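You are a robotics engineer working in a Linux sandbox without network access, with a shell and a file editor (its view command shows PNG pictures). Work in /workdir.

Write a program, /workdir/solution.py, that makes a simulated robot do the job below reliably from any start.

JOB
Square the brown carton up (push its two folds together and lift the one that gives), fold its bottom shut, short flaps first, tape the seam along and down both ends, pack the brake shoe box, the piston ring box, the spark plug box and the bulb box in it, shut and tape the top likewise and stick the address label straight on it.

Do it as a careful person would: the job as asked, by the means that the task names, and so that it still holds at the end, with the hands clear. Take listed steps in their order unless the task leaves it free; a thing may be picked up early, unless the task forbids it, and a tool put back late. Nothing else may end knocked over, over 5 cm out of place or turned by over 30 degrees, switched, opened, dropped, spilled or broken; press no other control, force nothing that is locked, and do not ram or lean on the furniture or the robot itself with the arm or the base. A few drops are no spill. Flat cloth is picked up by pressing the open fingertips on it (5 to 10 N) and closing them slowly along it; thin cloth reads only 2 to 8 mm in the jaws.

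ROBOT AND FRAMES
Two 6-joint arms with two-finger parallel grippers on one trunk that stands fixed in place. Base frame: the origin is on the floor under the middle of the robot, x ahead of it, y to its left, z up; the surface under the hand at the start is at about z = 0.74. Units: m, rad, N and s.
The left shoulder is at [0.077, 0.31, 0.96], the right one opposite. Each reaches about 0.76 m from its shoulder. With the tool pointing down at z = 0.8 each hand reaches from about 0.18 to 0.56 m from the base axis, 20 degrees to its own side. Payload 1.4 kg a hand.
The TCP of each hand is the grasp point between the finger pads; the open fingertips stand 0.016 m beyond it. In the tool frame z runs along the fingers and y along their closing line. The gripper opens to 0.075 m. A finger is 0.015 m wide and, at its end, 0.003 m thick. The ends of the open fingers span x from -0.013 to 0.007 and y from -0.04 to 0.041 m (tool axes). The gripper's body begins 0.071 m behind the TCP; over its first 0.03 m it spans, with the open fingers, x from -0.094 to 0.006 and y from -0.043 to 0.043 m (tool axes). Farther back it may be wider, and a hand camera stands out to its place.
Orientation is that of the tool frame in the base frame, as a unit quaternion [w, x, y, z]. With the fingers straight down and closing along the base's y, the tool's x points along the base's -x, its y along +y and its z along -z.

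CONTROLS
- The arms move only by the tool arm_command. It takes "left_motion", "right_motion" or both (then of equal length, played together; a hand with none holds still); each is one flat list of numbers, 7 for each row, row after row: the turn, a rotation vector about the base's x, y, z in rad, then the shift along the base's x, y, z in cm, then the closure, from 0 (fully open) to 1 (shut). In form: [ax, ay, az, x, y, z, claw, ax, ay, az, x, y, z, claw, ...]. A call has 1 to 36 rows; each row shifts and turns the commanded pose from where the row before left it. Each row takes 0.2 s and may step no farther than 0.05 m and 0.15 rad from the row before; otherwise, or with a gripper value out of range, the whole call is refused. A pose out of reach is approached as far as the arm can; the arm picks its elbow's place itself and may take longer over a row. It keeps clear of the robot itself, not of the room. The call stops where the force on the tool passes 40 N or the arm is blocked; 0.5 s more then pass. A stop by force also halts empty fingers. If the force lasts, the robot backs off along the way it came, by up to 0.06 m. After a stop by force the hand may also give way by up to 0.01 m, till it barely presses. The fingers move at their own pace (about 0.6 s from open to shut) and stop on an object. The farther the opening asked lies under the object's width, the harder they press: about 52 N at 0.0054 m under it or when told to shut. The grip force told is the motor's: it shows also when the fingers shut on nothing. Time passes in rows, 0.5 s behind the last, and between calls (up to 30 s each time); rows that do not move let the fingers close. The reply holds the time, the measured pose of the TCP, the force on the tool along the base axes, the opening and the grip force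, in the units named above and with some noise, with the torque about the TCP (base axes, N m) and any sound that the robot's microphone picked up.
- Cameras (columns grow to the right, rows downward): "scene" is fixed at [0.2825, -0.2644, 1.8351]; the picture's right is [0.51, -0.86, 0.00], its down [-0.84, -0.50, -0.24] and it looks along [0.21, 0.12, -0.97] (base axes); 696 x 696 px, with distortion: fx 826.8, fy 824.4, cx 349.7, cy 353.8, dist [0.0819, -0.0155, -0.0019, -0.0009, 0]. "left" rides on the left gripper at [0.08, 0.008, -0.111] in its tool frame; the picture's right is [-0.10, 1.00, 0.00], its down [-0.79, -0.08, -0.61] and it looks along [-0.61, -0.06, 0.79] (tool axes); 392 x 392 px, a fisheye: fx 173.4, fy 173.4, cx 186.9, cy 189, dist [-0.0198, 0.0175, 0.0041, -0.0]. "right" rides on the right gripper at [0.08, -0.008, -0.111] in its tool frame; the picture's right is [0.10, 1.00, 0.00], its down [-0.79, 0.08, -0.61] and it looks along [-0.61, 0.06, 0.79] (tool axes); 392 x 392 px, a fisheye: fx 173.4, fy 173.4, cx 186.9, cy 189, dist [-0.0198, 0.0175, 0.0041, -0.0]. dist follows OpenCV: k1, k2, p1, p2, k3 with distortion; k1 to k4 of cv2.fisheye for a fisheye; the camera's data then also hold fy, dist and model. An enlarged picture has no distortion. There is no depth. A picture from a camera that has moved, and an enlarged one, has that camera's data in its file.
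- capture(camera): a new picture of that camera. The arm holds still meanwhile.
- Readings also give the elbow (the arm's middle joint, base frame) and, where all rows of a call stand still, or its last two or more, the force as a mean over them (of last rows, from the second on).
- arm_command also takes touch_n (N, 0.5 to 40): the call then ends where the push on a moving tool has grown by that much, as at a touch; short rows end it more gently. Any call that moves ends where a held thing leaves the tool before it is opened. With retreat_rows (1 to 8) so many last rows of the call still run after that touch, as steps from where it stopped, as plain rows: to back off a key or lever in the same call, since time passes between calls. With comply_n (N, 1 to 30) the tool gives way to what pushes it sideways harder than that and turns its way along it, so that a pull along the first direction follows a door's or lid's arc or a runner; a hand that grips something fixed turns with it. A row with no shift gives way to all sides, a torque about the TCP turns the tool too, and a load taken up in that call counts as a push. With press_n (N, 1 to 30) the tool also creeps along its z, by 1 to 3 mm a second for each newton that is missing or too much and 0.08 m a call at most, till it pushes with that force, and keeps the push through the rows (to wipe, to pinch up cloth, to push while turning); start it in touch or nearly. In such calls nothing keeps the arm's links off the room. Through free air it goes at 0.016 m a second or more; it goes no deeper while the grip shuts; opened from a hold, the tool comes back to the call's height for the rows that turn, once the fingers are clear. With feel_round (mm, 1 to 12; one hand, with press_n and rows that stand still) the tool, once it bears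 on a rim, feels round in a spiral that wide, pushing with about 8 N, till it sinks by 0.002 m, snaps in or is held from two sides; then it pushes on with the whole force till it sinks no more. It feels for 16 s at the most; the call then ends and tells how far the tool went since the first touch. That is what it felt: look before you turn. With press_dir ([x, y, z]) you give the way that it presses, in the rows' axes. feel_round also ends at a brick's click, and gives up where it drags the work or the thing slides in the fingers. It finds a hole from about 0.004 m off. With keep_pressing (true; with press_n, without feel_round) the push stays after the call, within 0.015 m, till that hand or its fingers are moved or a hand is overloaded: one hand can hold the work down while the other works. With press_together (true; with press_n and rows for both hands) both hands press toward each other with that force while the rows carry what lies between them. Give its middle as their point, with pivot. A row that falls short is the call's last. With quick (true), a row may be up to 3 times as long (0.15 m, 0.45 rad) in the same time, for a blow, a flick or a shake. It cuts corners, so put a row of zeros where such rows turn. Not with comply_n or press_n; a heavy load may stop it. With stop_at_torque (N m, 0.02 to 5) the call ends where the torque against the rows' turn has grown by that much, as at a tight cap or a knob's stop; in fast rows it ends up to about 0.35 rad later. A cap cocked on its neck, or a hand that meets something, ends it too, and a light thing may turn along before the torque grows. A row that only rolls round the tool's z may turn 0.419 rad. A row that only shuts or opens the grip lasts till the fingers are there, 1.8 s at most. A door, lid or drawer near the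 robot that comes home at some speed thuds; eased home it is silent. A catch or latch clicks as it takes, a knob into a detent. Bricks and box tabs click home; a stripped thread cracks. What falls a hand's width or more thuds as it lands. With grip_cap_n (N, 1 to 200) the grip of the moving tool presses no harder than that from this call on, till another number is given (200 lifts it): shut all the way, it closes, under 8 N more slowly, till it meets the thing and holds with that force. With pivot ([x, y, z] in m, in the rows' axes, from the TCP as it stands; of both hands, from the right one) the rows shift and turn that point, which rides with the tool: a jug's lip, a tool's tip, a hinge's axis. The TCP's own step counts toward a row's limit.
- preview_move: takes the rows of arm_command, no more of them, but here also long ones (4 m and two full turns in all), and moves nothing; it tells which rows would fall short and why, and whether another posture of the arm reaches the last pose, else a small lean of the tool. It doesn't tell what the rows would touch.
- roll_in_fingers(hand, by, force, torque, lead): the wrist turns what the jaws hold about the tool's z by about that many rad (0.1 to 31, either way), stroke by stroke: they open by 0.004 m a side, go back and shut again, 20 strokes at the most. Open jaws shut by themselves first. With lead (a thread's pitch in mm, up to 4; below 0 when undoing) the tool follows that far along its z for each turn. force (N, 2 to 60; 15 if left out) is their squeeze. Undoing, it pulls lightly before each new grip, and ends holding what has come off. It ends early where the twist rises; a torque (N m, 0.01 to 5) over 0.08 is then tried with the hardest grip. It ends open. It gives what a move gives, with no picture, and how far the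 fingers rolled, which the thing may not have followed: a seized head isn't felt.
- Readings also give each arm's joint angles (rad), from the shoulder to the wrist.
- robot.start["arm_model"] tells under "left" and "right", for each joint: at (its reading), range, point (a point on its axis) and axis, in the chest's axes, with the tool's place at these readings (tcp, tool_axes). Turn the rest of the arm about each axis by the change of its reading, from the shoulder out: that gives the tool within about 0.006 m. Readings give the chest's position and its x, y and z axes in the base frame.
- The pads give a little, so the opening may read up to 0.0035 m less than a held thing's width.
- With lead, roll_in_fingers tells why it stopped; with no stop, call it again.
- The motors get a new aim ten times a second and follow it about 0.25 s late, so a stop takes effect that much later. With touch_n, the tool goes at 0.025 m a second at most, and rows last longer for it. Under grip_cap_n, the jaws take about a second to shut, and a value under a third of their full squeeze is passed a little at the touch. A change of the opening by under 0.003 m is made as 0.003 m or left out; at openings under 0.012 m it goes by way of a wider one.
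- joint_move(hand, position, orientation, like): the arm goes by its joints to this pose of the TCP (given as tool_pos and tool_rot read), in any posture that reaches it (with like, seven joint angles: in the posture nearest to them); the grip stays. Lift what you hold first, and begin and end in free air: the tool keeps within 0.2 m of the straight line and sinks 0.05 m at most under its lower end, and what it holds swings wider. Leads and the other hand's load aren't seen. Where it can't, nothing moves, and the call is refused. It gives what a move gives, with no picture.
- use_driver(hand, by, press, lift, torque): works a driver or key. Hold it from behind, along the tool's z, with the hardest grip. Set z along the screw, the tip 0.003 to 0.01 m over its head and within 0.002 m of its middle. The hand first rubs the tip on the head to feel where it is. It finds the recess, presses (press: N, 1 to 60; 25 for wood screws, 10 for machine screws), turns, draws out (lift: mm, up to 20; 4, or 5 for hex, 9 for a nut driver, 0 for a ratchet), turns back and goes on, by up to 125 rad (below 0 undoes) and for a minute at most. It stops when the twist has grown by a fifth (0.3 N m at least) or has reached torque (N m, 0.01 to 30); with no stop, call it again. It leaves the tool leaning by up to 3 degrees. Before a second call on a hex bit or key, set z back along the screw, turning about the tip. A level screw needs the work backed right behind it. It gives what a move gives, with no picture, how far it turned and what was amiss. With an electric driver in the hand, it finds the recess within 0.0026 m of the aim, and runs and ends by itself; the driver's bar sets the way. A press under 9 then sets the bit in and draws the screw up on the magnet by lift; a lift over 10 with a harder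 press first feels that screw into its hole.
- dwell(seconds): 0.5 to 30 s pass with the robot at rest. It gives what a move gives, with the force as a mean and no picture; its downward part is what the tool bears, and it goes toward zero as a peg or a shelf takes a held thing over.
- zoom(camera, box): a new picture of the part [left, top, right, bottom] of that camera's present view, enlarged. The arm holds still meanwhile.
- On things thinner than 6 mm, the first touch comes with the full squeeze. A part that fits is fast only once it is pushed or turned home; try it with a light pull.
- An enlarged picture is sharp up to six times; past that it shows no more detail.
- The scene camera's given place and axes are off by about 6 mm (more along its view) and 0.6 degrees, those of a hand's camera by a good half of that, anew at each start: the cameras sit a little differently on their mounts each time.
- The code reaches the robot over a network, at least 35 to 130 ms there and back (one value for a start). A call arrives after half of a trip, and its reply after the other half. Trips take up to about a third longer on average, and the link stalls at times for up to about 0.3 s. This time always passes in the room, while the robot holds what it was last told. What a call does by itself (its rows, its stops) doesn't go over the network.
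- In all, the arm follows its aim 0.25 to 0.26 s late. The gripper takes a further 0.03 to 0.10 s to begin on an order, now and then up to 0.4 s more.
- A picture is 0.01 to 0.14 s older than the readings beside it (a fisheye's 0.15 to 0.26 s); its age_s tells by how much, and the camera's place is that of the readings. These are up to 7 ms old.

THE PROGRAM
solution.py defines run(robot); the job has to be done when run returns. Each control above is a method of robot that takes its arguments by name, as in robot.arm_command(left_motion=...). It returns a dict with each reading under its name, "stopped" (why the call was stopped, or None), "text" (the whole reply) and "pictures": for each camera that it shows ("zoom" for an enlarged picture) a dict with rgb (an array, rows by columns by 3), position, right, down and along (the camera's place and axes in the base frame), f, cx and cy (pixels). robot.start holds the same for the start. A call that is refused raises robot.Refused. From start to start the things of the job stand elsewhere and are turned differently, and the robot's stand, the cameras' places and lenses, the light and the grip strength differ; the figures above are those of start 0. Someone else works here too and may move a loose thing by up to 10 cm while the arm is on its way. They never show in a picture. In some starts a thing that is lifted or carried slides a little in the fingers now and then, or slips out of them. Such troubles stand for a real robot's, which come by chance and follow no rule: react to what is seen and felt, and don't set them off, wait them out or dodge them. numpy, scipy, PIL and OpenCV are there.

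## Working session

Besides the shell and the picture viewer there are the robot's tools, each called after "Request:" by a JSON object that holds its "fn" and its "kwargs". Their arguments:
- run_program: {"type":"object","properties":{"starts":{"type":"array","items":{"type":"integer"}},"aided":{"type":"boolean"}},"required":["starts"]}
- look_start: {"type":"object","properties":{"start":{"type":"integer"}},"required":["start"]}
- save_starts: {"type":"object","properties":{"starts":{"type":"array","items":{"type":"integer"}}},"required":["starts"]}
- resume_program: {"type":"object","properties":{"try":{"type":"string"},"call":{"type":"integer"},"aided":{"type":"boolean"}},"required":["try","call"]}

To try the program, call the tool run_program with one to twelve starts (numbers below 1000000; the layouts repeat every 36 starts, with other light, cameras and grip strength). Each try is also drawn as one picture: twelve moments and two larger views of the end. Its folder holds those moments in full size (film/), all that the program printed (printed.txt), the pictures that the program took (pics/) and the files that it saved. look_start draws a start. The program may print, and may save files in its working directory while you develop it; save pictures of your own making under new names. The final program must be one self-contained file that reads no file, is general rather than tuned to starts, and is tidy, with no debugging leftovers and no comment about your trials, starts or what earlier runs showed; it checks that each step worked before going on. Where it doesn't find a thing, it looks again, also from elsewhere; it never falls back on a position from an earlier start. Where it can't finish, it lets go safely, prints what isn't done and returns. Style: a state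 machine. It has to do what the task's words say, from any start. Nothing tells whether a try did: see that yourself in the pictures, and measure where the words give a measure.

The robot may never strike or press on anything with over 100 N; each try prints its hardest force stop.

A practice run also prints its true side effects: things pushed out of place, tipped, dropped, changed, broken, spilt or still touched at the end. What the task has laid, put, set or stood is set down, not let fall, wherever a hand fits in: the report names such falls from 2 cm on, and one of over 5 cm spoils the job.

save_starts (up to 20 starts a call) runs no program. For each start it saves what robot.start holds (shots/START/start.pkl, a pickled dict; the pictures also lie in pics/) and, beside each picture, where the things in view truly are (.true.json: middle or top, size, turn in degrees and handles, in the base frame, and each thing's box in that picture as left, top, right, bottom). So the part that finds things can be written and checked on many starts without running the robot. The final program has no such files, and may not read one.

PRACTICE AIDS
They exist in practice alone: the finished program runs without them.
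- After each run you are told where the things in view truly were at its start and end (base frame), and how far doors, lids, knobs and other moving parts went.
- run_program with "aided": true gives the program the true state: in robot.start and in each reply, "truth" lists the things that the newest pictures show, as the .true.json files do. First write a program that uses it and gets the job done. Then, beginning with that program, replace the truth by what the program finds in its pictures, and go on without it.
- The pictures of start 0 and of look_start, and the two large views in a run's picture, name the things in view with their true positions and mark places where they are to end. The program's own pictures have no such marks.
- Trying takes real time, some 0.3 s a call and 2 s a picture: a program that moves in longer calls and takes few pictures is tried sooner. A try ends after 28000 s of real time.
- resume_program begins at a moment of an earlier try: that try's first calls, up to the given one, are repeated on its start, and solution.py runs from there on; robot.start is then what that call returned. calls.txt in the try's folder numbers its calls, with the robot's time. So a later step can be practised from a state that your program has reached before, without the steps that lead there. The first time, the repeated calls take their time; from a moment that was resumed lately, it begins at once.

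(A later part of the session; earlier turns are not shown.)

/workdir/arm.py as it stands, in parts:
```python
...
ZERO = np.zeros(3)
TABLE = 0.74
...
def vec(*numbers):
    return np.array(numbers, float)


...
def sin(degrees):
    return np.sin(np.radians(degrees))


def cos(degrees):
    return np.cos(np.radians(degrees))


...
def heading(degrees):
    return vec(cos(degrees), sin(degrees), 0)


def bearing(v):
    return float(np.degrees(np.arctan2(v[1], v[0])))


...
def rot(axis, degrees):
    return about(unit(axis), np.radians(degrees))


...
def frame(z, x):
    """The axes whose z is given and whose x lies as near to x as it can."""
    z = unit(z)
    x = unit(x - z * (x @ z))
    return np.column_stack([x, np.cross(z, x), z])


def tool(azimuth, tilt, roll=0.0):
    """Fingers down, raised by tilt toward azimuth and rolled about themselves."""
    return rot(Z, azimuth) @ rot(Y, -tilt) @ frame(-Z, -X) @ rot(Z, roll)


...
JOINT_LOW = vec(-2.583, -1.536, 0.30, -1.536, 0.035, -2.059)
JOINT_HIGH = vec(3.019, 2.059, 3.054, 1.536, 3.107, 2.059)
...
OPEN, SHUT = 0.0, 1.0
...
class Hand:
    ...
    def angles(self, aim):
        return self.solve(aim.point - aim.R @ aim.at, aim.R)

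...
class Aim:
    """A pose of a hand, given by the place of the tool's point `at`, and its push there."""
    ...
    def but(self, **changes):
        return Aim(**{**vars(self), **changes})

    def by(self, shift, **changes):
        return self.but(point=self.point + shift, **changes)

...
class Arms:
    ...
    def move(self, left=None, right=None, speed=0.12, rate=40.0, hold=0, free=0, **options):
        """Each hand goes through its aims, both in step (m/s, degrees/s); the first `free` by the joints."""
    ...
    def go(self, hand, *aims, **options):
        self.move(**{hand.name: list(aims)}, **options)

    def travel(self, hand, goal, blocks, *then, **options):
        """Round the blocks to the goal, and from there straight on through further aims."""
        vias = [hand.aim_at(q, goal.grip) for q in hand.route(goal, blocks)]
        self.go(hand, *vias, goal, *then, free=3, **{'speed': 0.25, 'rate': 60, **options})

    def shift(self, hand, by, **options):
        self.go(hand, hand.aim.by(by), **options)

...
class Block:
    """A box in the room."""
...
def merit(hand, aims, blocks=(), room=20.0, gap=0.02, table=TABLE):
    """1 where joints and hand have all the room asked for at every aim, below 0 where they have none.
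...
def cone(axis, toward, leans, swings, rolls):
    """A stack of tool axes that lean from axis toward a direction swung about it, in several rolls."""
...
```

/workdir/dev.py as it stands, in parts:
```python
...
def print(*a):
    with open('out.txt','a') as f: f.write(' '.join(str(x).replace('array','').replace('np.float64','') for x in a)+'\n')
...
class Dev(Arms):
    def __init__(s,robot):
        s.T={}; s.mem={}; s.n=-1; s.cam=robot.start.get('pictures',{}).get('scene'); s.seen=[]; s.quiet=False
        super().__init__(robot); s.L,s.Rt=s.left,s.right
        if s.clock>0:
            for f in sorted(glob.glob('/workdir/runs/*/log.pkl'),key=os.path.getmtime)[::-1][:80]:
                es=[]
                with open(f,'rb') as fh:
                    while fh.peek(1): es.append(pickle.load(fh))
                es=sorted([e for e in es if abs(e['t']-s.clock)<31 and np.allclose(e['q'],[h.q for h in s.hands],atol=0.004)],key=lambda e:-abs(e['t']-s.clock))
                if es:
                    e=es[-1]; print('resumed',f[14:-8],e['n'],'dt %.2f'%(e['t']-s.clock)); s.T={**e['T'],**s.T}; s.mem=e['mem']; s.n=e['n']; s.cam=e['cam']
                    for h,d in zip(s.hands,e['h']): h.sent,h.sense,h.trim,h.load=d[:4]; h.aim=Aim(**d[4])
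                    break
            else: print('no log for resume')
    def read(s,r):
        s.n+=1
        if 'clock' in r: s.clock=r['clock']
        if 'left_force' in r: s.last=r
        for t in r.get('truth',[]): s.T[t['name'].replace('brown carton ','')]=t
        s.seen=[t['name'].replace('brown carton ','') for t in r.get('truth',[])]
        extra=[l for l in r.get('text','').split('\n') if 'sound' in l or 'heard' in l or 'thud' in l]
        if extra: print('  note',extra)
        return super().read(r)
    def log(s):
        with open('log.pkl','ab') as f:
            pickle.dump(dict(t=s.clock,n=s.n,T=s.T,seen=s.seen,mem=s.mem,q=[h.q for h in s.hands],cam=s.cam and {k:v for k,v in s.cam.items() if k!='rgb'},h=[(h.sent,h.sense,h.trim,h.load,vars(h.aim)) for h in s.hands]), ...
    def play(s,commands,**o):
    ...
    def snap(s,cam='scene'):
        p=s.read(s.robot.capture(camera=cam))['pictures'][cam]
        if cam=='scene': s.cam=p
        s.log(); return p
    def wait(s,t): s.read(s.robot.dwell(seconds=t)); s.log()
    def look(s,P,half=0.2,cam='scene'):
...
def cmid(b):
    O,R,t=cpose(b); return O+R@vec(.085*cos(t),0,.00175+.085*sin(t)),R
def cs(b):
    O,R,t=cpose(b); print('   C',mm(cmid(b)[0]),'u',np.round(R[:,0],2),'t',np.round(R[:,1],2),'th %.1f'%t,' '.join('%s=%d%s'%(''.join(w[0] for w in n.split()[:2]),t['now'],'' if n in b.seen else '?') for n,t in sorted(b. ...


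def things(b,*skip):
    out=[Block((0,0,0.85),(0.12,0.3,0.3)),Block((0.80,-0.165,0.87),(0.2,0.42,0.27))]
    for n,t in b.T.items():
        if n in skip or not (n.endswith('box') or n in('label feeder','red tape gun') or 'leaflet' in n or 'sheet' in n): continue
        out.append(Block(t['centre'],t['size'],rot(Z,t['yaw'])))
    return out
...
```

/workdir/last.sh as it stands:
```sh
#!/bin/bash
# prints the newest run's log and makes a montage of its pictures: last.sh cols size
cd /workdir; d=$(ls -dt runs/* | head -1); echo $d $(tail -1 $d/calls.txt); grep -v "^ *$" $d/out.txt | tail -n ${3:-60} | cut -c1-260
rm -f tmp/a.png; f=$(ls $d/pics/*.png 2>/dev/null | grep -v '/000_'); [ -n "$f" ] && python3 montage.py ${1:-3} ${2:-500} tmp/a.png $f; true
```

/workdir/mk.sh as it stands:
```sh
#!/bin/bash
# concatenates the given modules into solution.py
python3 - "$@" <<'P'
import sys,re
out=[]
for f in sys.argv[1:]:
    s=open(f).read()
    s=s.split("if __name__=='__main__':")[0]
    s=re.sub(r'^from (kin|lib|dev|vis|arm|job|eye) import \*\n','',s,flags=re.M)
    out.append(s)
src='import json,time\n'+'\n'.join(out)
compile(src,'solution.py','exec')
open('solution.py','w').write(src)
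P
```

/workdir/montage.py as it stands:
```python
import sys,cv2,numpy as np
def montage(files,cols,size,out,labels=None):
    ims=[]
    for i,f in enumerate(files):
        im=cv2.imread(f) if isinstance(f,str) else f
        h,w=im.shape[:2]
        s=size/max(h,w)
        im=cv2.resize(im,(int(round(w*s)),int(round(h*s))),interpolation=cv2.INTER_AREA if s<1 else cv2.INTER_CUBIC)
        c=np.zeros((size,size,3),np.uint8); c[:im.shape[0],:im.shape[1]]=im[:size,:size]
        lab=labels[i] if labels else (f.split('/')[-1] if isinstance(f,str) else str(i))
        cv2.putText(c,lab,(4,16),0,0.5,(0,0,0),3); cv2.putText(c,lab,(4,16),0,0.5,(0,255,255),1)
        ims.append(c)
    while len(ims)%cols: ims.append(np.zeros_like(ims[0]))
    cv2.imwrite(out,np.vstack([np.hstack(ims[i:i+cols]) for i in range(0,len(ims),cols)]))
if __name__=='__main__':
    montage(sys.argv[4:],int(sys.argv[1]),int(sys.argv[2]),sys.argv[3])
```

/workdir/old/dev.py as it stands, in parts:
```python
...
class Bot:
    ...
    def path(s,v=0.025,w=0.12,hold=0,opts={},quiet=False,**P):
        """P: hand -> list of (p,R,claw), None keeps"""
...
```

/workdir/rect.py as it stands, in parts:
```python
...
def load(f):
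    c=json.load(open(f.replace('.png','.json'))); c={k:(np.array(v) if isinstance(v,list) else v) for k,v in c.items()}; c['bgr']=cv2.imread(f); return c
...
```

```bash
cd /workdir; cat >> arm.py <<'E'


def choose(hand, aims, stacks, blocks, steady=1.0, **wishes):
    """Gives each aim the axes from its stack that leave most room and need least turning.

    Returns the aims and the worst merit among them.
    """
    stacks = stacks if isinstance(stacks, list) else [stacks] * len(aims)
    lists = blocks if blocks and isinstance(blocks[0], list) else [blocks] * len(aims)
    total, before, trail = 0.0, None, []
    for aim, stack, near in zip(aims, stacks, lists):
        q = hand.angles(aim.but(R=stack))
        keep = np.argsort(np.maximum(JOINT_LOW - q, q - JOINT_HIGH).max(1))
        keep = keep[:max(20, int(((q > JOINT_LOW) & (q < JOINT_HIGH)).all(1).sum()))]
        q, scores = q[keep], merit(hand, [aim.but(R=stack[keep])], near, **wishes)
        source = None
        if before is not None:
            costs = total + steady * ((q[:, None] - before) ** 2).sum(-1)
            source, total = costs.argmin(1), costs.min(1)
        total, before = total + np.exp(-3 * np.maximum(scores, -3)), q
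        trail.append((stack[keep], scores, source))
    pick, chosen, worst = int(np.argmin(total)), [], np.inf
    for aim, (stack, scores, source) in zip(aims[::-1], trail[::-1]):
        chosen.insert(0, aim.but(R=stack[pick]))
        worst = min(worst, scores[pick])
        pick = pick if source is None else source[pick]
    return chosen, worst
E
cat >> job.py <<'E'

HALF={'left':0.12,'right':0.12,'near':0.085,'far':0.085}
CARD,FLAP=0.0035,0.086
class Box:
    """A carton that stands: middle on the table, bearing of its forward axis, height of the long flaps' creases"""
    def __init__(s,xy,yaw,rim):
        s.c=vec(xy[0],xy[1],rim); s.f=heading(yaw); s.a=np.cross(Z,s.f); s.angle=dict.fromkeys(HALF,0.0)
        s.R=np.column_stack([s.f,s.a,Z])
    def out(s,k): return {'left':s.a,'right':-s.a,'near':-s.f,'far':s.f}[k]
    def crease(s,k): return s.c+HALF[k]*s.out(k)-(0.004*Z if HALF[k]>0.1 else 0)
    def axes(s,k,al):
        o=s.out(k); return cos(al)*Z-sin(al)*o, cos(al)*o+sin(al)*Z
    def on(s,k,al,r,off=0.0,side=0.0):
        d,n=s.axes(k,al); return s.crease(k)+r*d+(CARD+off)*n+side*np.cross(Z,s.out(k))
    def blocks(s,**angles):
        out=[]
        for k,al in {**s.angle,**angles}.items():
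            o=s.out(k); e=np.cross(Z,o); w=0.17 if HALF[k]>0.1 else 0.24; cr=s.crease(k); h=cr[2]-TABLE
            out.append(Block(cr+CARD/2*o-h/2*Z,(CARD,w,h),np.column_stack([o,e,Z])))
            if al is not None:
                d,n=s.axes(k,al); out.append(Block(s.on(k,al,FLAP/2,-CARD/2),(CARD,w,FLAP),np.column_stack([n,e,d])))
        return out
def true_box(b):
    c,R=cmid(b); up='bottom' if R[2,1]<0 else 'top'; n=R[:,2]; sg=np.sign(n[0])
    B=Box(c,bearing(n*sg),c[2]+0.0507)
    lr=('left','right') if R[1,0]<0 else ('right','left'); nf=('front','back') if sg>0 else ('back','front')
    for k,nm in zip(('left','right','near','far'),lr+nf): B.angle[k]=b.T['%s %s flap'%(nm,up)]['now']
    return B
def fold_plan(b,B,h,k,als,r=0.06,side=0.0):
    o=B.out(k); aims=[Aim(B.on(k,al,r,0.012,side),None,SHUT) for al in als]
    st=cone(-Z,-o,(0,15,30,45,60),range(-75,76,25),range(0,360,20))
    aims,m=choose(h,aims,st,[things(b)+B.blocks(**{k:al}) for al in als],gap=0.015)
    print(h.name,k,'m%.2f'%m,[(np.round(a.R[:,2],1),np.round(a.R[:,0],1)) for a in (aims[0],aims[-1])])
    return [a.but(point=B.on(k,al,r,0.002,side)) for a,al in zip(aims,als)]
E
cat > exp.py <<'E'
from job import *
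@guard
def run(b):
    B=true_box(b); als=(0,20,40,60,80,90,105,120)
    l=fold_plan(b,B,b.left,'left',als); r=fold_plan(b,B,b.right,'right',als)
    b.travel(b.left,l[0].by(0.03*B.a),things(b)+B.blocks()); b.travel(b.right,r[0].by(-0.03*B.a),things(b)+B.blocks()); cs(b)
    for i in range(6): b.move(l[i],r[i],speed=0.06); cs(b)
    b.snap('left'); b.look(B.c,0.2)
    b.move(l[5:0:-1],r[5:0:-1],speed=0.06); cs(b); b.wait(5); cs(b)
    b.move(l[2:],r[2:],speed=0.06); cs(b); b.wait(10); cs(b)
    b.move(l[7:0:-1],r[7:0:-1],speed=0.06); cs(b); b.wait(5); cs(b); b.look(B.c,0.2)
E
./mk.sh arm.py dev.py job.py exp.py
```

```text
(no output)
```

Request:
{"fn": "resume_program", "kwargs": {"try": "033_start20", "call": 42, "aided": true}}

```text
start 20: the program ran to its end; ended at 123 s after 18 calls; force stops 0; side effects: none; picture: runs/034_start20/film.png
truly, at the start (base frame, m): brown carton middle [0.45, -0.165, 0.742], turned -90.0 degrees; brake shoe box middle [0.313, 0.063, 0.758], turned -77.0 degrees; brown carton inside top [0.405, -0.165, 0.828], turned -90.0 degrees; piston ring box middle [0.407, 0.212, 0.75], turned 168.0 degrees; spark plug box middle [0.509, 0.239, 0.752], turned 155.0 degrees; bulb box middle [0.638, -0.043, 0.759], turned 2.0 degrees; address label middle [0.635, 0.15, 0.815], turned -90.0 degrees; brown carton front bottom flap middle [0.356, -0.165, 0.742], turned to 0.0 degrees (shut 90.0, open 0.0); brown carton left bottom flap middle [0.36, -0.13, 0.749], turned to 0.0 degrees (shut 90.0, open 0.0); brown carton left wall middle [0.45, -0.13, 0.749], turned to 2.0 degrees (shut 90.0, open 0.0); brown carton back bottom flap middle [0.356, -0.335, 0.752], turned to 0.0 degrees (shut 90.0, open 0.0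); brown carton back wall middle [0.45, -0.335, 0.752], turned to 178.0 degrees (shut 90.0, open 0.0); brown carton left top flap middle [0.54, -0.13, 0.749], turned to 0.0 degrees (shut 90.0, open 0.0); brown carton front top flap middle [0.544, -0.165, 0.742], turned to 0.0 degrees (shut 90.0, open 0.0); brown carton back top flap middle [0.544, -0.335, 0.752], turned to 0.0 degrees (shut 90.0, open 0.0); label feeder middle [0.661, 0.15, 0.777], turned -90.0 degrees
truly, at the end (base frame, m): brown carton middle [0.312, -0.108, 0.876], turned -81.0 degrees; brake shoe box middle [0.311, 0.074, 0.758], turned -80.0 degrees; brown carton inside top [0.398, -0.094, 0.921], turned -81.0 degrees; piston ring box middle [0.407, 0.212, 0.75], turned 168.0 degrees; spark plug box middle [0.509, 0.239, 0.752], turned 155.0 degrees; bulb box middle [0.638, -0.043, 0.759], turned 2.0 degrees; address label middle [0.635, 0.15, 0.815], turned -90.0 degrees; brown carton left bottom flap middle [0.382, 0.005, 0.96], turned to 31.6 degrees (shut 90.0, open 0.0); brown carton right bottom flap middle [0.418, -0.212, 0.966], turned to 1.3 degrees (shut 90.0, open 0.0); brown carton front bottom flap middle [0.311, -0.108, 0.97], turned to -1.4 degrees (shut 90.0, open 0.0); brown carton back bottom flap middle [0.483, -0.078, 0.97], turned to 0.6 degrees (shut 90.0, open 0.0); brown carton right wall middle [0.418, -0.213, 0.876], turned to 90.4 degrees (shut 90.0, open 0.0); brown carton left wall middle [0.378, 0.027, 0.876], turned to 90.4 degrees (shut 90.0, open 0.0); brown carton back wall middle [0.483, -0.078, 0.876], turned to 89.6 degrees (shut 90.0, open 0.0); brown carton right top flap middle [0.418, -0.213, 0.787], turned to -0.0 degrees (shut 90.0, open 0.0); brown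 carton left top flap middle [0.378, 0.026, 0.787], turned to 1.9 degrees (shut 90.0, open 0.0)
truly, parts that move: brown carton front bottom flap turns from 90 (shut) to 0 (open) degrees: 0 at the start, -4.7 to 0.1 on the way, -1.4 at the end; brown carton left bottom flap turns from 90 (shut) to 0 (open) degrees: 0 at the start, 0 to 67.9 on the way, 31.6 at the end; brown carton left wall turns from 90 (shut) to 0 (open) degrees: 2 at the start, 2 to 92.1 on the way, 90.4 at the end; brown carton back bottom flap turns from 90 (shut) to 0 (open) degrees: 0 at the start, -5.2 to 15.8 on the way, 0.6 at the end; brown carton back wall turns from 90 (shut) to 0 (open) degrees: 178 at the start, 87.9 to 178 on the way, 89.6 at the end; brown carton left top flap turns from 90 (shut) to 0 (open) degrees: 0 at the start, 0 to 2.4 on the way, 1.9 at the end; brown carton front top flap turns from 90 (shut) to 0 (open) degrees: 0 at the start, -0.5 to 0.3 on the way, -0.5 at the end; brown carton back top flap turns from 90 (shut) to 0 (open) degrees: 0 at the start, 0 to 1.9 on the way, 1.9 at the end
```

```bash
cd /workdir; ./last.sh 3 450
```

```text
runs/034_start20 60 123.2 s zoom
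no log for resume
left left m0.79 [(([ 0. , -0.7, -0.7]), ([-0. ,  0.7, -0.7])), (([ 0. , -0.7, -0.7]), ([-0. ,  0.7, -0.7]))]
right right m0.72 [(([ 0.1,  0.2, -1. ]), ([0.1, 1. , 0.2])), (([ 0.1,  0.2, -1. ]), ([0.1, 1. , 0.2]))]
#1 | l [374  -1 990] e[-2  9  7] r[1 0 0] F[ 5 -4  1]
#2 | r [ 380 -321  980] e[-2  0 -3] r[ 0 -2  1] F[ 4 -3  2]
   C [ 379 -165  876] u [ 0.02 -1.    0.  ] t [-0. -0. -1.] th 89.0  
#3 | l [373 -34 998] e[-4  6 15] r[-1 -1  0] F[-4  4 -2] | r [ 382 -293  979] e[ 1 -2 -4] r[ 1 -2  0] F[ 4 -4  2]
   C [ 380 -164  876] u [ 0.01 -1.    0.  ] t [-0. -0. -1.] th 89.0  
#4 | l [375 -47 993] e[-2 14 12] r[0 0 1] F[-6  5 -2] | r [ 385 -283  976] e[  4 -13  -5] r[-2 -2 -1] F[ 4 -4  3]
   C [ 380 -163  876] u [ 0.01 -1.   -0.  ] t [-0.  0. -1.] th 88.8 lb=11 rb=9 
#5 | l [376 -61 985] e[-2 19 13] r[1 0 1] F[-4  9 -1] | r [ 384 -269  967] e[  4 -18  -5] r[-4 -2 -1] F[ 3 -6  3]
   C [ 381 -152  876] u [ 0.04 -1.    0.  ] t [ 0. -0. -1.] th 83.8 lb=30 rb=13 
#6 | l [378 -69 972] e[ 1 26 14] r[2 0 2] F[-4 10  1] | r [ 383 -261  951] e[  3 -25  -7] r[-5 -2 -2] F[ 4 -8  2]
   C [ 388 -139  876] u [ 0.06 -1.    0.  ] t [ 0. -0. -1.] th 82.9 fb=-4 lb=47 rb=13 
#7 | l [384 -77 954] e[ 6 26 16] r[ 2 -1  3] F[2 6 5] | r [ 383 -255  928] e[  3 -28 -11] r[-6 -1 -2] F[ 0 -6  3]
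   C [ 390 -126  876] u [ 0.06 -1.    0.  ] t [ 0.  0. -1.] th 86.7 fb=-2 lb=67 rb=3 
#8 | l [376 -97 943] e[-2  8 15] r[ 0 -1  1] F[0 0 2] | r [ 383 -236  921] e[  3 -11  -7] r[-3 -2 -1] F[ 0 -3  2]
   C [ 395 -101  877] u [ 0.13 -0.99  0.  ] t [ 0. -0. -1.] th 91.5 lb=31 rb=1 
#12 | l [377 -58 997] e[ 0  3 16] r[-1 -1  0] F[ 4 -4  1] | r [ 382 -270  976] e[ 1  0 -5] r[ 0 -1  0] F[-5  1 -2]
   C [ 395 -101  876] u [ 0.13 -0.99 -0.  ] t [-0. -0. -1.] th 91.6 lb=31 lt=1 
   C [ 395 -101  876] u [ 0.13 -0.99 -0.  ] t [-0. -0. -1.] th 91.6 lb=31 lt=1 
#14 | l [374 -95 915] e[-4  5 18] r[-1 -1  0] F[-1 -1  3] | r [ 379 -232  892] e[-1 -2 -6] r[ 0 -1  0] F[0 1 2]
   C [397 -93 876] u [ 0.15 -0.99  0.  ] t [-0. -0. -1.] th 91.0 bt=1 lb=31 lt=1? 
   C [397 -93 876] u [ 0.15 -0.99  0.  ] t [-0. -0. -1.] th 91.0 bt=1 lb=31 lt=1? 
#16 | l [376 -59 996] e[-1  2 15] r[-1 -1  0] F[ 5 -4  1] | r [ 382 -270  976] e[ 1  0 -5] r[ 0 -1  0] F[-3  1 -2]
   C [398 -93 876] u [ 0.16 -0.99  0.  ] t [-0. -0. -1.] th 90.4 bt=1? lb=31 lt=1 
   C [398 -93 876] u [ 0.16 -0.99  0.  ] t [-0. -0. -1.] th 90.4 bt=1? lb=31 lt=1 
```

View /workdir/tmp/a.png

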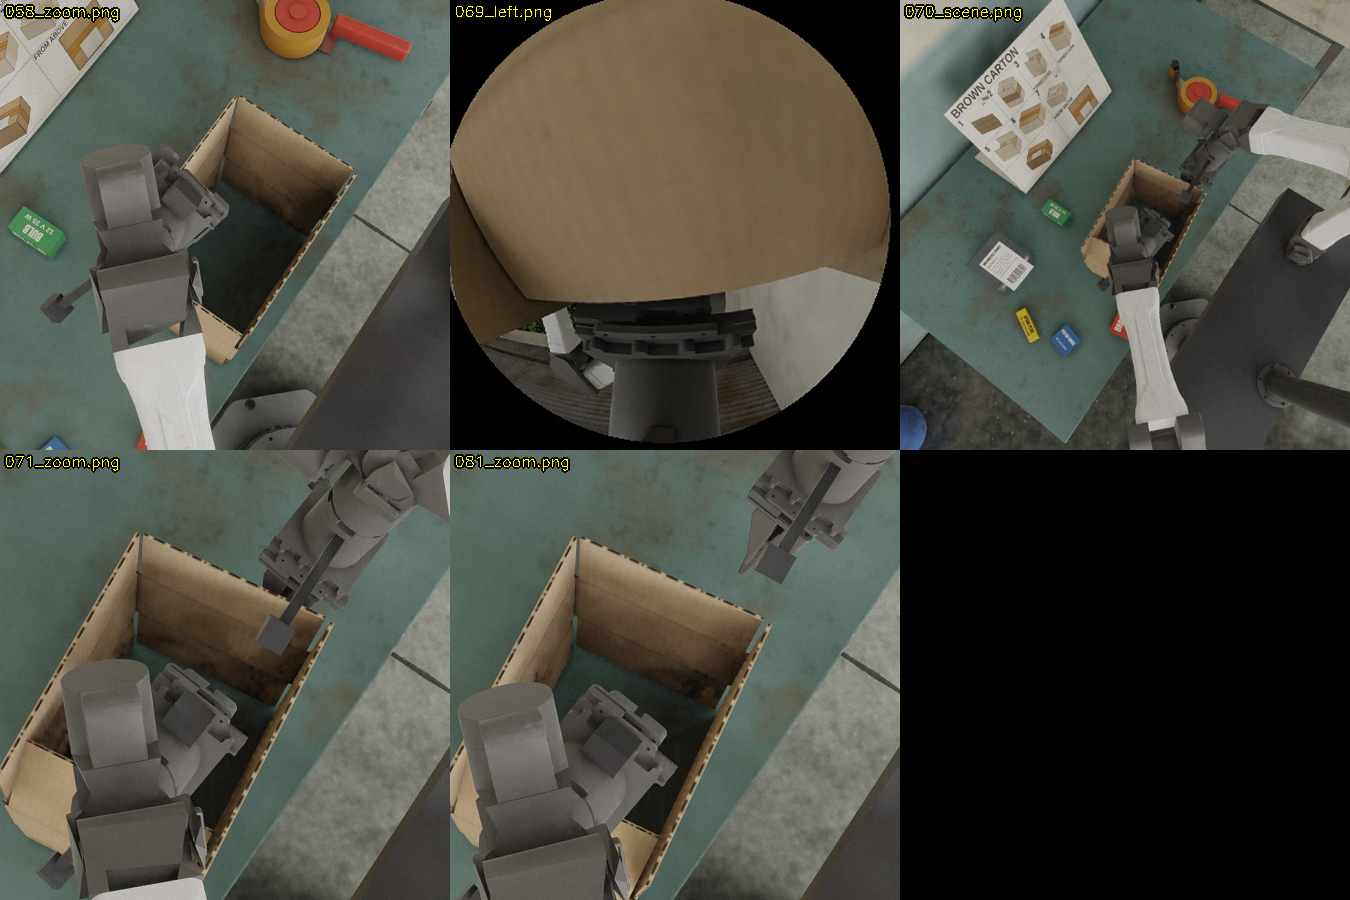

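```bash
cd /workdir; python3 - <<'E'
s=open('dev.py').read()
a=s.index("            for f in sorted(glob"); z=s.index("    def read(s,r):")
s=s[:a]+'''            best=[]
            for f in sorted(glob.glob('/workdir/runs/*/log.pkl'),key=os.path.getmtime)[::-1][:60]:
                with open(f,'rb') as fh:
                    while fh.peek(1):
                        e=pickle.load(fh)
                        if abs(e['t']-s.clock)<31: best.append((np.abs(np.array(e['q'])-[h.q for h in s.hands]).max()+0.01*abs(e['t']-s.clock),len(best),f,e))
            d,_,f,e=min(best); print('resumed',f[14:-8],e['n'],'dt %.2f d %.3f'%(e['t']-s.clock,d))
            s.T={**e['T'],**s.T}; s.mem=e['mem']; s.n=e['n']; s.cam=e['cam']
            for h,d in zip(s.hands,e['h']):
                h.sent,h.sense,h.trim,h.load=d[:4]; h.aim=Aim(**d[4])
                if len(d)>5: h.carried=d[5]
'''+s[z:]
s=s.replace("h.load,vars(h.aim))","h.load,vars(h.aim),h.carried)")
open('dev.py','w').write(s)
s=open('job.py').read()
s=s[:s.index("def fold_plan")]+'''def moment(k,al): return (0.15+0.25*np.radians(al))*(1 if HALF[k]>0.1 else 1.4)
def fold_plan(b,B,h,k,path,side=0.0,others=lambda al:{}):
    o=B.out(k); aims=[Aim(B.on(k,al,r,0.012,side),None,SHUT) for al,r in path]
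    st=cone(-Z,-o,(0,15,30,45,60),range(-75,76,25),range(0,360,20))
    stacks=[st[st[:,:,2]@-B.axes(k,al)[1]>0.45] for al,r in path]
    aims,m=choose(h,aims,stacks,[things(b)+B.blocks(**{k:al},**others(al)) for al,r in path],gap=0.015)
    print(h.name,k,'m%.2f'%m,[(np.round(a.R[:,2],1),np.round(a.R[:,0],1)) for a in (aims[0],aims[-1])])
    return [a.but(point=B.on(k,al,r,0.002,side),push=-moment(k,al)/r*B.axes(k,al)[1]) for a,(al,r) in zip(aims,path)]
'''
open('job.py','w').write(s)
E
cat > exp.py <<'E'
from job import *
@guard
def run(b):
    B=true_box(b); als=(0,20,40,60,75,90,105,120,135)
    l=fold_plan(b,B,b.left,'left',[(al,0.062) for al in als]); r=fold_plan(b,B,b.right,'right',[(al,0.062) for al in als])
    stop=r[0].by(-0.04*Z,push=ZERO)
    b.travel(b.left,l[0].by(0.03*B.a,push=ZERO),things(b)+B.blocks()); b.travel(b.right,stop.by(-0.03*B.a),things(b)+B.blocks()); cs(b)
    b.move(l[0].but(push=ZERO),stop)
    for i in range(1,5): b.move(l[i],stop.but(push=-(l[i].push@B.a)*B.a),speed=0.06); cs(b)
    b.go(b.right,r[0].but(push=ZERO))
    for i in range(1,5): b.move(l[4],r[i],speed=0.06); cs(b)
    for i in range(5,9): b.move(l[i],r[i],speed=0.06); cs(b)
    b.look(B.c,0.2)
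    b.wait(10); cs(b)
    for i in range(7,1,-1): b.move(l[i].but(push=l[i].push*max(0,i-5)/4),r[i].but(push=r[i].push*max(0,i-5)/4),speed=0.06); cs(b)
    b.wait(5); cs(b); b.look(B.c,0.2)
E
./mk.sh arm.py dev.py job.py exp.py
```

```text
(no output)
```

Request:
{"fn": "resume_program", "kwargs": {"try": "033_start20", "call": 42, "aided": true}}

```text
start 20: the program ran to its end; ended at 125 s after 26 calls; force stops 0; side effects: spares carton left bottom is still touched; spares carton back bottom is still touched; spares carton right bottom is still touched; picture: runs/035_start20/film.png
truly, at the start (base frame, m): brown carton middle [0.45, -0.165, 0.742], turned -90.0 degrees; brake shoe box middle [0.313, 0.063, 0.758], turned -77.0 degrees; brown carton inside top [0.405, -0.165, 0.828], turned -90.0 degrees; piston ring box middle [0.407, 0.212, 0.75], turned 168.0 degrees; spark plug box middle [0.509, 0.239, 0.752], turned 155.0 degrees; bulb box middle [0.638, -0.043, 0.759], turned 2.0 degrees; address label middle [0.635, 0.15, 0.815], turned -90.0 degrees; brown carton front bottom flap middle [0.356, -0.165, 0.742], turned to 0.0 degrees (shut 90.0, open 0.0); brown carton left bottom flap middle [0.36, -0.13, 0.749], turned to 0.0 degrees (shut 90.0, open 0.0); brown carton left wall middle [0.45, -0.13, 0.749], turned to 2.0 degrees (shut 90.0, open 0.0); brown carton back bottom flap middle [0.356, -0.335, 0.752], turned to 0.0 degrees (shut 90.0, open 0.0); brown carton back wall middle [0.45, -0.335, 0.752], turned to 178.0 degrees (shut 90.0, open 0.0); brown carton left top flap middle [0.54, -0.13, 0.749], turned to 0.0 degrees (shut 90.0, open 0.0); brown carton front top flap middle [0.544, -0.165, 0.742], turned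 to 0.0 degrees (shut 90.0, open 0.0); brown carton back top flap middle [0.544, -0.335, 0.752], turned to 0.0 degrees (shut 90.0, open 0.0); label feeder middle [0.661, 0.15, 0.777], turned -90.0 degrees
truly, at the end (base frame, m): brown carton middle [0.292, -0.045, 0.904], turned -78.0 degrees; brake shoe box middle [0.321, 0.069, 0.758], turned -69.0 degrees; brown carton inside top [0.376, -0.034, 0.953], turned -78.0 degrees; piston ring box middle [0.407, 0.212, 0.75], turned 168.0 degrees; spark plug box middle [0.509, 0.239, 0.752], turned 155.0 degrees; bulb box middle [0.638, -0.043, 0.759], turned 2.0 degrees; address label middle [0.635, 0.15, 0.815], turned -90.0 degrees; brown carton right bottom flap middle [0.376, -0.233, 0.971], turned to 7.2 degrees (shut 90.0, open 0.0); brown carton back bottom flap middle [0.416, -0.18, 0.983], turned to -11.0 degrees (shut 90.0, open 0.0); brown carton left bottom flap middle [0.316, -0.011, 0.998], turned to 20.3 degrees (shut 90.0, open 0.0); brown carton front bottom flap middle [0.277, -0.06, 0.995], turned to -18.0 degrees (shut 90.0, open 0.0); brown carton right wall middle [0.374, -0.225, 0.882], turned to 30.9 degrees (shut 90.0, open 0.0); brown carton left wall middle [0.329, 0.011, 0.913], turned to 30.9 degrees (shut 90.0, open 0.0); brown carton back wall middle [0.411, -0.169, 0.89], turned to 149.1 degrees (shut 90.0, open 0.0); brown carton left top flap middle [0.331, 0.023, 0.824], turned to 1.3 degrees (shut 90.0, open 0.0); brown carton front top flap middle [0.294, -0.032, 0.812], turned to -1.2 degrees (shut 90.0, open 0.0)
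truly, parts that move: brown carton front bottom flap turns from 90 (shut) to 0 (open) degrees: 0 at the start, -34.7 to 0 on the way, -18 at the end; brown carton left bottom flap turns from 90 (shut) to 0 (open) degrees: 0 at the start, 0 to 27.1 on the way, 20.3 at the end; brown carton left wall turns from 90 (shut) to 0 (open) degrees: 2 at the start, 2 to 89 on the way, 30.9 at the end; brown carton back bottom flap turns from 90 (shut) to 0 (open) degrees: 0 at the start, -18.6 to 1.5 on the way, -11 at the end; brown carton back wall turns from 90 (shut) to 0 (open) degrees: 178 at the start, 91 to 178 on the way, 149.1 at the end; brown carton left top flap turns from 90 (shut) to 0 (open) degrees: 0 at the start, 0 to 1.4 on the way, 1.3 at the end; brown carton front top flap turns from 90 (shut) to 0 (open) degrees: 0 at the start, -1.3 to 0 on the way, -1.2 at the end; brown carton back top flap turns from 90 (shut) to 0 (open) degrees: 0 at the start, -0.8 to 9.8 on the way, 1.5 at the end
```

```bash
cd /workdir; ./last.sh 3 450
```

```text
runs/035_start20 68 124.8 s zoom
resumed 033_start20 41 dt 0.00 d 0.007
left left m0.73 [(([ 0. , -0.5, -0.9]), ([-0. ,  0.9, -0.5])), (([ 0.1, -0.2, -1. ]), ([-0.1,  1. , -0.2]))]
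right right m0.66 [(([ 0.2,  0.5, -0.9]), ([-0. , -0.9, -0.5])), (([ 0.1,  0.2, -1. ]), ([-0.1, -1. , -0.2]))]
#42 | l [377  -4 979] e[ 1  6 -6] r[2 0 1] F[ 6 -4  2]
#43 | r [ 379 -321  945] e[-3 -1  0] r[ 0  1 -1] F[ 3 -3  2]
   C [ 379 -165  876] u [ 0.02 -1.    0.  ] t [-0. -0. -1.] th 89.0  
#44 | l [378 -33 985] e[1 7 0] r[1 0 0] F[-4  6 -3] | r [ 381 -295  946] e[ 0 -4  1] r[-1  0  0] F[ 4 -4  2]
#45 | l [379 -58 982] e[ 1  3 -1] r[0 0 0] F[-6  8 -3] | r [ 381 -291  946] e[-1 -1  1] r[-1  0  0] F[ 4 -5  2]
   C [ 365 -172  876] u [ 0.12 -0.99 -0.  ] t [ 0.  0. -1.] th 73.5 bb=-1 lb=12 rb=13 
#46 | l [378 -82 972] e[ 0 -1 -2] r[0 0 0] F[-6 10 -2] | r [ 381 -289  946] e[0 2 1] r[0 0 0] F[ 3 -5  2]
   C [ 338 -174  876] u [ 0.33 -0.94  0.  ] t [ 0. -0. -1.] th 55.1 bb=-5 fb=-4 lb=11 rb=12 
#47 | l [378 -92 968] e[ 0  5 10] r[0 0 0] F[-5 10  4] | r [ 381 -289  946] e[0 2 1] r[ 0 -1  0] F[ 3 -4  1]
   C [ 339 -175  876] u [ 0.33 -0.95  0.  ] t [ 0. -0. -1.] th 51.6 bb=-6 fb=-7 lb=13 rb=12 
#48 | l [383 -97 959] e[ 5  7 15] r[-1  0  2] F[ 2  4 16] | r [ 381 -289  946] e[0 2 1] r[ 0 -1  0] F[ 2 -3  2]
   C [ 341 -171  876] u [ 0.32 -0.95  0.  ] t [-0. -0. -1.] th 47.4 bb=-11 fb=-6 lb=11 rb=10 
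#49 | r [ 383 -292  985] e[ 2 -1  0] r[-1 -1  0] F[ 0 -1 -3]
#50 | l [383 -98 957] e[ 5  6 13] r[-1 -1  2] F[ 0  5 13] | r [ 370 -265  980] e[-10   5  -3] r[0 2 1] F[ 2 -3  2]
   C [ 346 -162  876] u [ 0.33 -0.94  0.  ] t [ 0. -0. -1.] th 40.0 bb=-11 fb=-7 lb=11 rb=8 
#51 | l [383 -98 954] e[ 5  6 10] r[ 0 -1  2] F[ 0  4 12] | r [ 364 -243  968] e[-16   7  -6] r[1 3 1] F[ 3 -3  4]
   C [ 354 -152  876] u [ 0.33 -0.94  0.  ] t [-0. -0. -1.] th 31.4 bb=-11 fb=-9 lb=12 rb=8 
#52 | l [382 -98 952] e[5 6 8] r[ 0 -1  2] F[ 1  5 11] | r [ 362 -230  952] e[-18   4  -7] r[1 4 0] F[ 2 -3  4]
   C [ 359 -147  876] u [ 0.33 -0.94  0.  ] t [ 0. -0. -1.] th 27.2 bb=-11 fb=-10 lb=12 rb=10 
#53 | l [383 -98 951] e[5 6 7] r[ 0 -1  2] F[ 1  5 10] | r [ 357 -227  928] e[-23   0 -16] r[0 6 0] F[-1 -3  4]
   C [ 362 -144  876] u [ 0.33 -0.94  0.  ] t [ 0. -0. -1.] th 24.0 bb=-12 fb=-10 lb=12 rb=11 
#54 | l [382 -98 943] e[ 4  9 15] r[0 0 2] F[ 0  2 16] | r [ 384 -226  930] e[ 4 -2  1] r[ 1 -1 -1] F[-3 -4  7]
   C [ 375 -136  876] u [ 0.41 -0.91  0.  ] t [ 0. -0. -1.] th 15.0 bb=-15 fb=-12 lb=12 rb=15 
#55 | l [385 -98 941] e[ 7  9 29] r[-1 -2  3] F[ 3 -1 18] | r [ 392 -225  926] e[12 -1 14] r[ 1 -3 -1] F[-2  0 19]
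   C [ 375 -136  876] u [ 0.41 -0.91  0.  ] t [-0. -0. -1.] th 15.0 bb=-17 fb=-12 lb=12 rb=18 
#56 | l [392 -93 937] e[14  9 40] r[-2 -3  4] F[ 2 -3 22] | r [ 398 -226  920] e[18  3 23] r[ 1 -5  0] F[-4  4 23]
   C [ 380 -134  876] u [ 0.41 -0.91  0.  ] t [-0. -0. -1.] th 15.8 bb=-18 bt=3 fb=-12 lb=13 rb=18 rt=-2 
#57 | l [397 -89 926] e[19  4 43] r[-4 -3  2] F[-1  2 18] | r [ 383 -247  898] e[ 3 -9 15] r[ 0 -2 -2] F[-5  1 20]
   C [ 389 -129  876] u [ 0.43 -0.9   0.  ] t [-0.02 -0.01 -1.  ] th 16.3 bb=-10 bt=9 fb=-34 lb=26 rb=9 rt=-7 
   C [ 390 -129  876] u [ 0.43 -0.9  -0.  ] t [-0.01 -0.01 -1.  ] th 16.4 bb=-9 bt=9 fb=-34 lb=27 rb=9 rt=-8 
#60 | l [395 -97 927] e[17  4 30] r[-1 -4  3] F[ 3 -4 14] | r [ 376 -247  905] e[ -4 -18   8] r[-3  0 -2] F[-2 -4  4]
   C [ 385 -129  876] u [ 0.41 -0.91  0.  ] t [-0.02 -0.01 -1.  ] th 15.9 bb=-14 bt=6 fb=-32 lb=24 rb=11 rt=-4 
#61 | l [387 -99 927] e[ 8  7 15] r[ 0 -1  2] F[-5  8  5] | r [ 371 -241  912] e[ -9 -17   0] r[-3  1 -1] F[-4 -4 -3]
   C [ 378 -130  878] u [ 0.37 -0.93  0.01] t [-0.03 -0.02 -1.  ] th 15.6 bb=-14 fb=-27 lb=23 rb=15 
#62 | l [ 386 -102  929] e[8 6 0] r[ 0 -1  2] F[-4  7 -4] | r [ 375 -229  931] e[-5 -6  2] r[-2  0  0] F[-2 -2 -3]
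   C [ 379 -132  877] u [ 0.37 -0.93 -0.  ] t [-0.02 -0.01 -1.  ] th 15.4 bb=-15 fb=-23 lb=21 rb=11 
#63 | l [384 -98 945] e[6 6 1] r[1 0 1] F[-1  1 -2] | r [ 376 -231  946] e[-4 -4  2] r[-1  1  0] F[2 0 1]
   C [ 368 -130  889] u [ 0.32 -0.95 -0.03] t [ 0.    0.04 -1.  ] th 22.2 bb=-15 fb=-19 lb=21 rb=8 
#64 | l [381 -92 946] e[  3   4 -13] r[2 0 1] F[ 0  0 -4] | r [ 378 -235  959] e[-2  0  0] r[0 0 0] F[ 0  1 -3]
   C [ 360 -126  889] u [ 0.29 -0.95 -0.05] t [-0.01  0.05 -1.  ] th 23.3 bb=-15 fb=-19 lb=21 rb=7 
#65 | l [380 -78 965] e[ 2  3 -9] r[1 1 1] F[ 5 -5  0] | r [ 380 -250  974] e[-1 -1  0] r[0 0 0] F[-4  1 -3]
   C [ 348 -108  900] u [ 0.21 -0.97 -0.13] t [-0.01  0.14 -0.99] th 30.2 bb=-12 fb=-18 lb=21 rb=7 
   C [ 352 -107  897] u [ 0.2  -0.97 -0.13] t [ 0.03  0.14 -0.99] th 30.8 bb=-11 fb=-18 lb=20 rb=7 
```

```bash
cd /workdir; cat >> job.py <<'E'

def ramp_plan(b,B,h,k,top=125):
    """finger laid over the flap's edge from inside; later the tip on its face"""
    o=B.out(k); plans=[]
    for swing in (0,):
        aims=[]; stacks=[]; path=((0,62),(15,62),(30,60),(45,55),(60,48),(75,40),(90,35),(105,35),(115,35),(top,35))
        for al,tilt in path:
            d,n=B.axes(k,al); z=sin(tilt)*o-cos(tilt)*Z; x=-cos(tilt)*o-sin(tilt)*Z
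            if al+tilt<112 and al<50:
                p=B.on(k,al,FLAP)+0.025*z; push=x*moment(k,al)/(FLAP*abs(x@n))
            else:
                p=B.on(k,al,0.06); push=-n*moment(k,al)/0.06
            a=Aim(p,None,SHUT,push=push,at=vec(0.006,0,0.016))
            R=frame(z,x); best=max((merit(h,[a.but(R=rot(Z,s)@R).by(0.012*n)],things(b)+B.blocks(**{k:None}),gap=0.012)-abs(s)*0.01,s) for s in range(-30,31,10))
            aims.append(a.but(R=rot(Z,best[1])@R)); plans.append((round(best[0],2),best[1]))
    print(h.name,k,plans); return aims
def ramp_fold(b,h,k,hold=15,top=125):
    B=true_box(b); p=ramp_plan(b,B,h,k,top); o=B.out(k)
    b.travel(h,p[0].by(0.03*Z,push=ZERO),things(b)+B.blocks(),p[0].but(push=ZERO)); cs(b)
    for a in p[1:]: b.go(h,a,speed=0.06); cs(b)
    b.wait(hold); cs(b)
    for i,a in enumerate(p[-2:3:-1]): b.go(h,a.but(push=a.push*max(0,0.6-0.25*i)),speed=0.04); cs(b)
    b.shift(h,0.09*Z); b.wait(3); cs(b)
E
cat > exp.py <<'E'
from job import *
def park(b,h): b.travel(h,Aim(vec(0.3,0.42*h.side,1.0),tool(0,30),SHUT),things(b)+true_box(b).blocks())
@guard
def run(b):
    park(b,b.left)
    ramp_fold(b,b.right,'left'); park(b,b.right); b.look(true_box(b).c,0.2)
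    ramp_fold(b,b.left,'right'); park(b,b.left); b.look(true_box(b).c,0.2)
E
./mk.sh arm.py dev.py job.py exp.py
```

```text
(no output)
```

Request:
{"fn": "resume_program", "kwargs": {"try": "033_start20", "call": 42, "aided": true}}

```text
start 20: the program ran to its end; ended at 178 s after 41 calls; force stops 0; side effects: none; picture: runs/036_start20/film.png
truly, at the start (base frame, m): brown carton middle [0.45, -0.165, 0.742], turned -90.0 degrees; brake shoe box middle [0.313, 0.063, 0.758], turned -77.0 degrees; brown carton inside top [0.405, -0.165, 0.828], turned -90.0 degrees; piston ring box middle [0.407, 0.212, 0.75], turned 168.0 degrees; spark plug box middle [0.509, 0.239, 0.752], turned 155.0 degrees; bulb box middle [0.638, -0.043, 0.759], turned 2.0 degrees; address label middle [0.635, 0.15, 0.815], turned -90.0 degrees; brown carton front bottom flap middle [0.356, -0.165, 0.742], turned to 0.0 degrees (shut 90.0, open 0.0); brown carton left bottom flap middle [0.36, -0.13, 0.749], turned to 0.0 degrees (shut 90.0, open 0.0); brown carton left wall middle [0.45, -0.13, 0.749], turned to 2.0 degrees (shut 90.0, open 0.0); brown carton back bottom flap middle [0.356, -0.335, 0.752], turned to 0.0 degrees (shut 90.0, open 0.0); brown carton back wall middle [0.45, -0.335, 0.752], turned to 178.0 degrees (shut 90.0, open 0.0); brown carton left top flap middle [0.54, -0.13, 0.749], turned to 0.0 degrees (shut 90.0, open 0.0); brown carton front top flap middle [0.544, -0.165, 0.742], turned to 0.0 degrees (shut 90.0, open 0.0); brown carton back top flap middle [0.544, -0.335, 0.752], turned to 0.0 degrees (shut 90.0, open 0.0); label feeder middle [0.661, 0.15, 0.777], turned -90.0 degrees
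truly, at the end (base frame, m): brown carton middle [0.26, -0.219, 0.876], turned -90.0 degrees; brake shoe box middle [0.313, 0.063, 0.758], turned -77.0 degrees; brown carton inside top [0.347, -0.219, 0.921], turned -90.0 degrees; piston ring box middle [0.407, 0.212, 0.75], turned 168.0 degrees; spark plug box middle [0.509, 0.239, 0.752], turned 155.0 degrees; bulb box middle [0.638, -0.043, 0.759], turned 2.0 degrees; address label middle [0.635, 0.15, 0.815], turned -90.0 degrees; brown carton right bottom flap middle [0.346, -0.346, 0.966], turned to -0.0 degrees (shut 90.0, open 0.0); brown carton right wall middle [0.347, -0.346, 0.876], turned to 86.5 degrees (shut 90.0, open 0.0); brown carton front bottom flap middle [0.259, -0.219, 0.97], turned to -1.4 degrees (shut 90.0, open 0.0); brown carton back bottom flap middle [0.432, -0.23, 0.97], turned to 1.4 degrees (shut 90.0, open 0.0); brown carton right top flap middle [0.346, -0.346, 0.787], turned to 0.0 degrees (shut 90.0, open 0.0); brown carton back wall middle [0.433, -0.23, 0.876], turned to 93.5 degrees (shut 90.0, open 0.0); brown carton left bottom flap middle [0.345, -0.128, 0.958], turned to 36.2 degrees (shut 90.0, open 0.0); brown carton front top flap middle [0.261, -0.219, 0.783], turned to 1.3 degrees (shut 90.0, open 0.0); brown carton back top flap middle [0.432, -0.23, 0.783], turned to 1.3 degrees (shut 90.0, open 0.0)
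truly, parts that move: brown carton front bottom flap turns from 90 (shut) to 0 (open) degrees: 0 at the start, -2.8 to 0 on the way, -1.4 at the end; brown carton left bottom flap turns from 90 (shut) to 0 (open) degrees: 0 at the start, 0 to 65.5 on the way, 36.2 at the end; brown carton left wall turns from 90 (shut) to 0 (open) degrees: 2 at the start, 2 to 89.3 on the way, 86.5 at the end; brown carton back bottom flap turns from 90 (shut) to 0 (open) degrees: 0 at the start, 0 to 1.5 on the way, 1.4 at the end; brown carton back wall turns from 90 (shut) to 0 (open) degrees: 178 at the start, 90.7 to 178 on the way, 93.5 at the end; brown carton left top flap turns from 90 (shut) to 0 (open) degrees: 0 at the start, 0 to 0.6 on the way, 0.6 at the end; brown carton front top flap turns from 90 (shut) to 0 (open) degrees: 0 at the start, -1.3 to 3.3 on the way, 1.3 at the end; brown carton back top flap turns from 90 (shut) to 0 (open) degrees: 0 at the start, 0 to 3 on the way, 1.3 at the end
```

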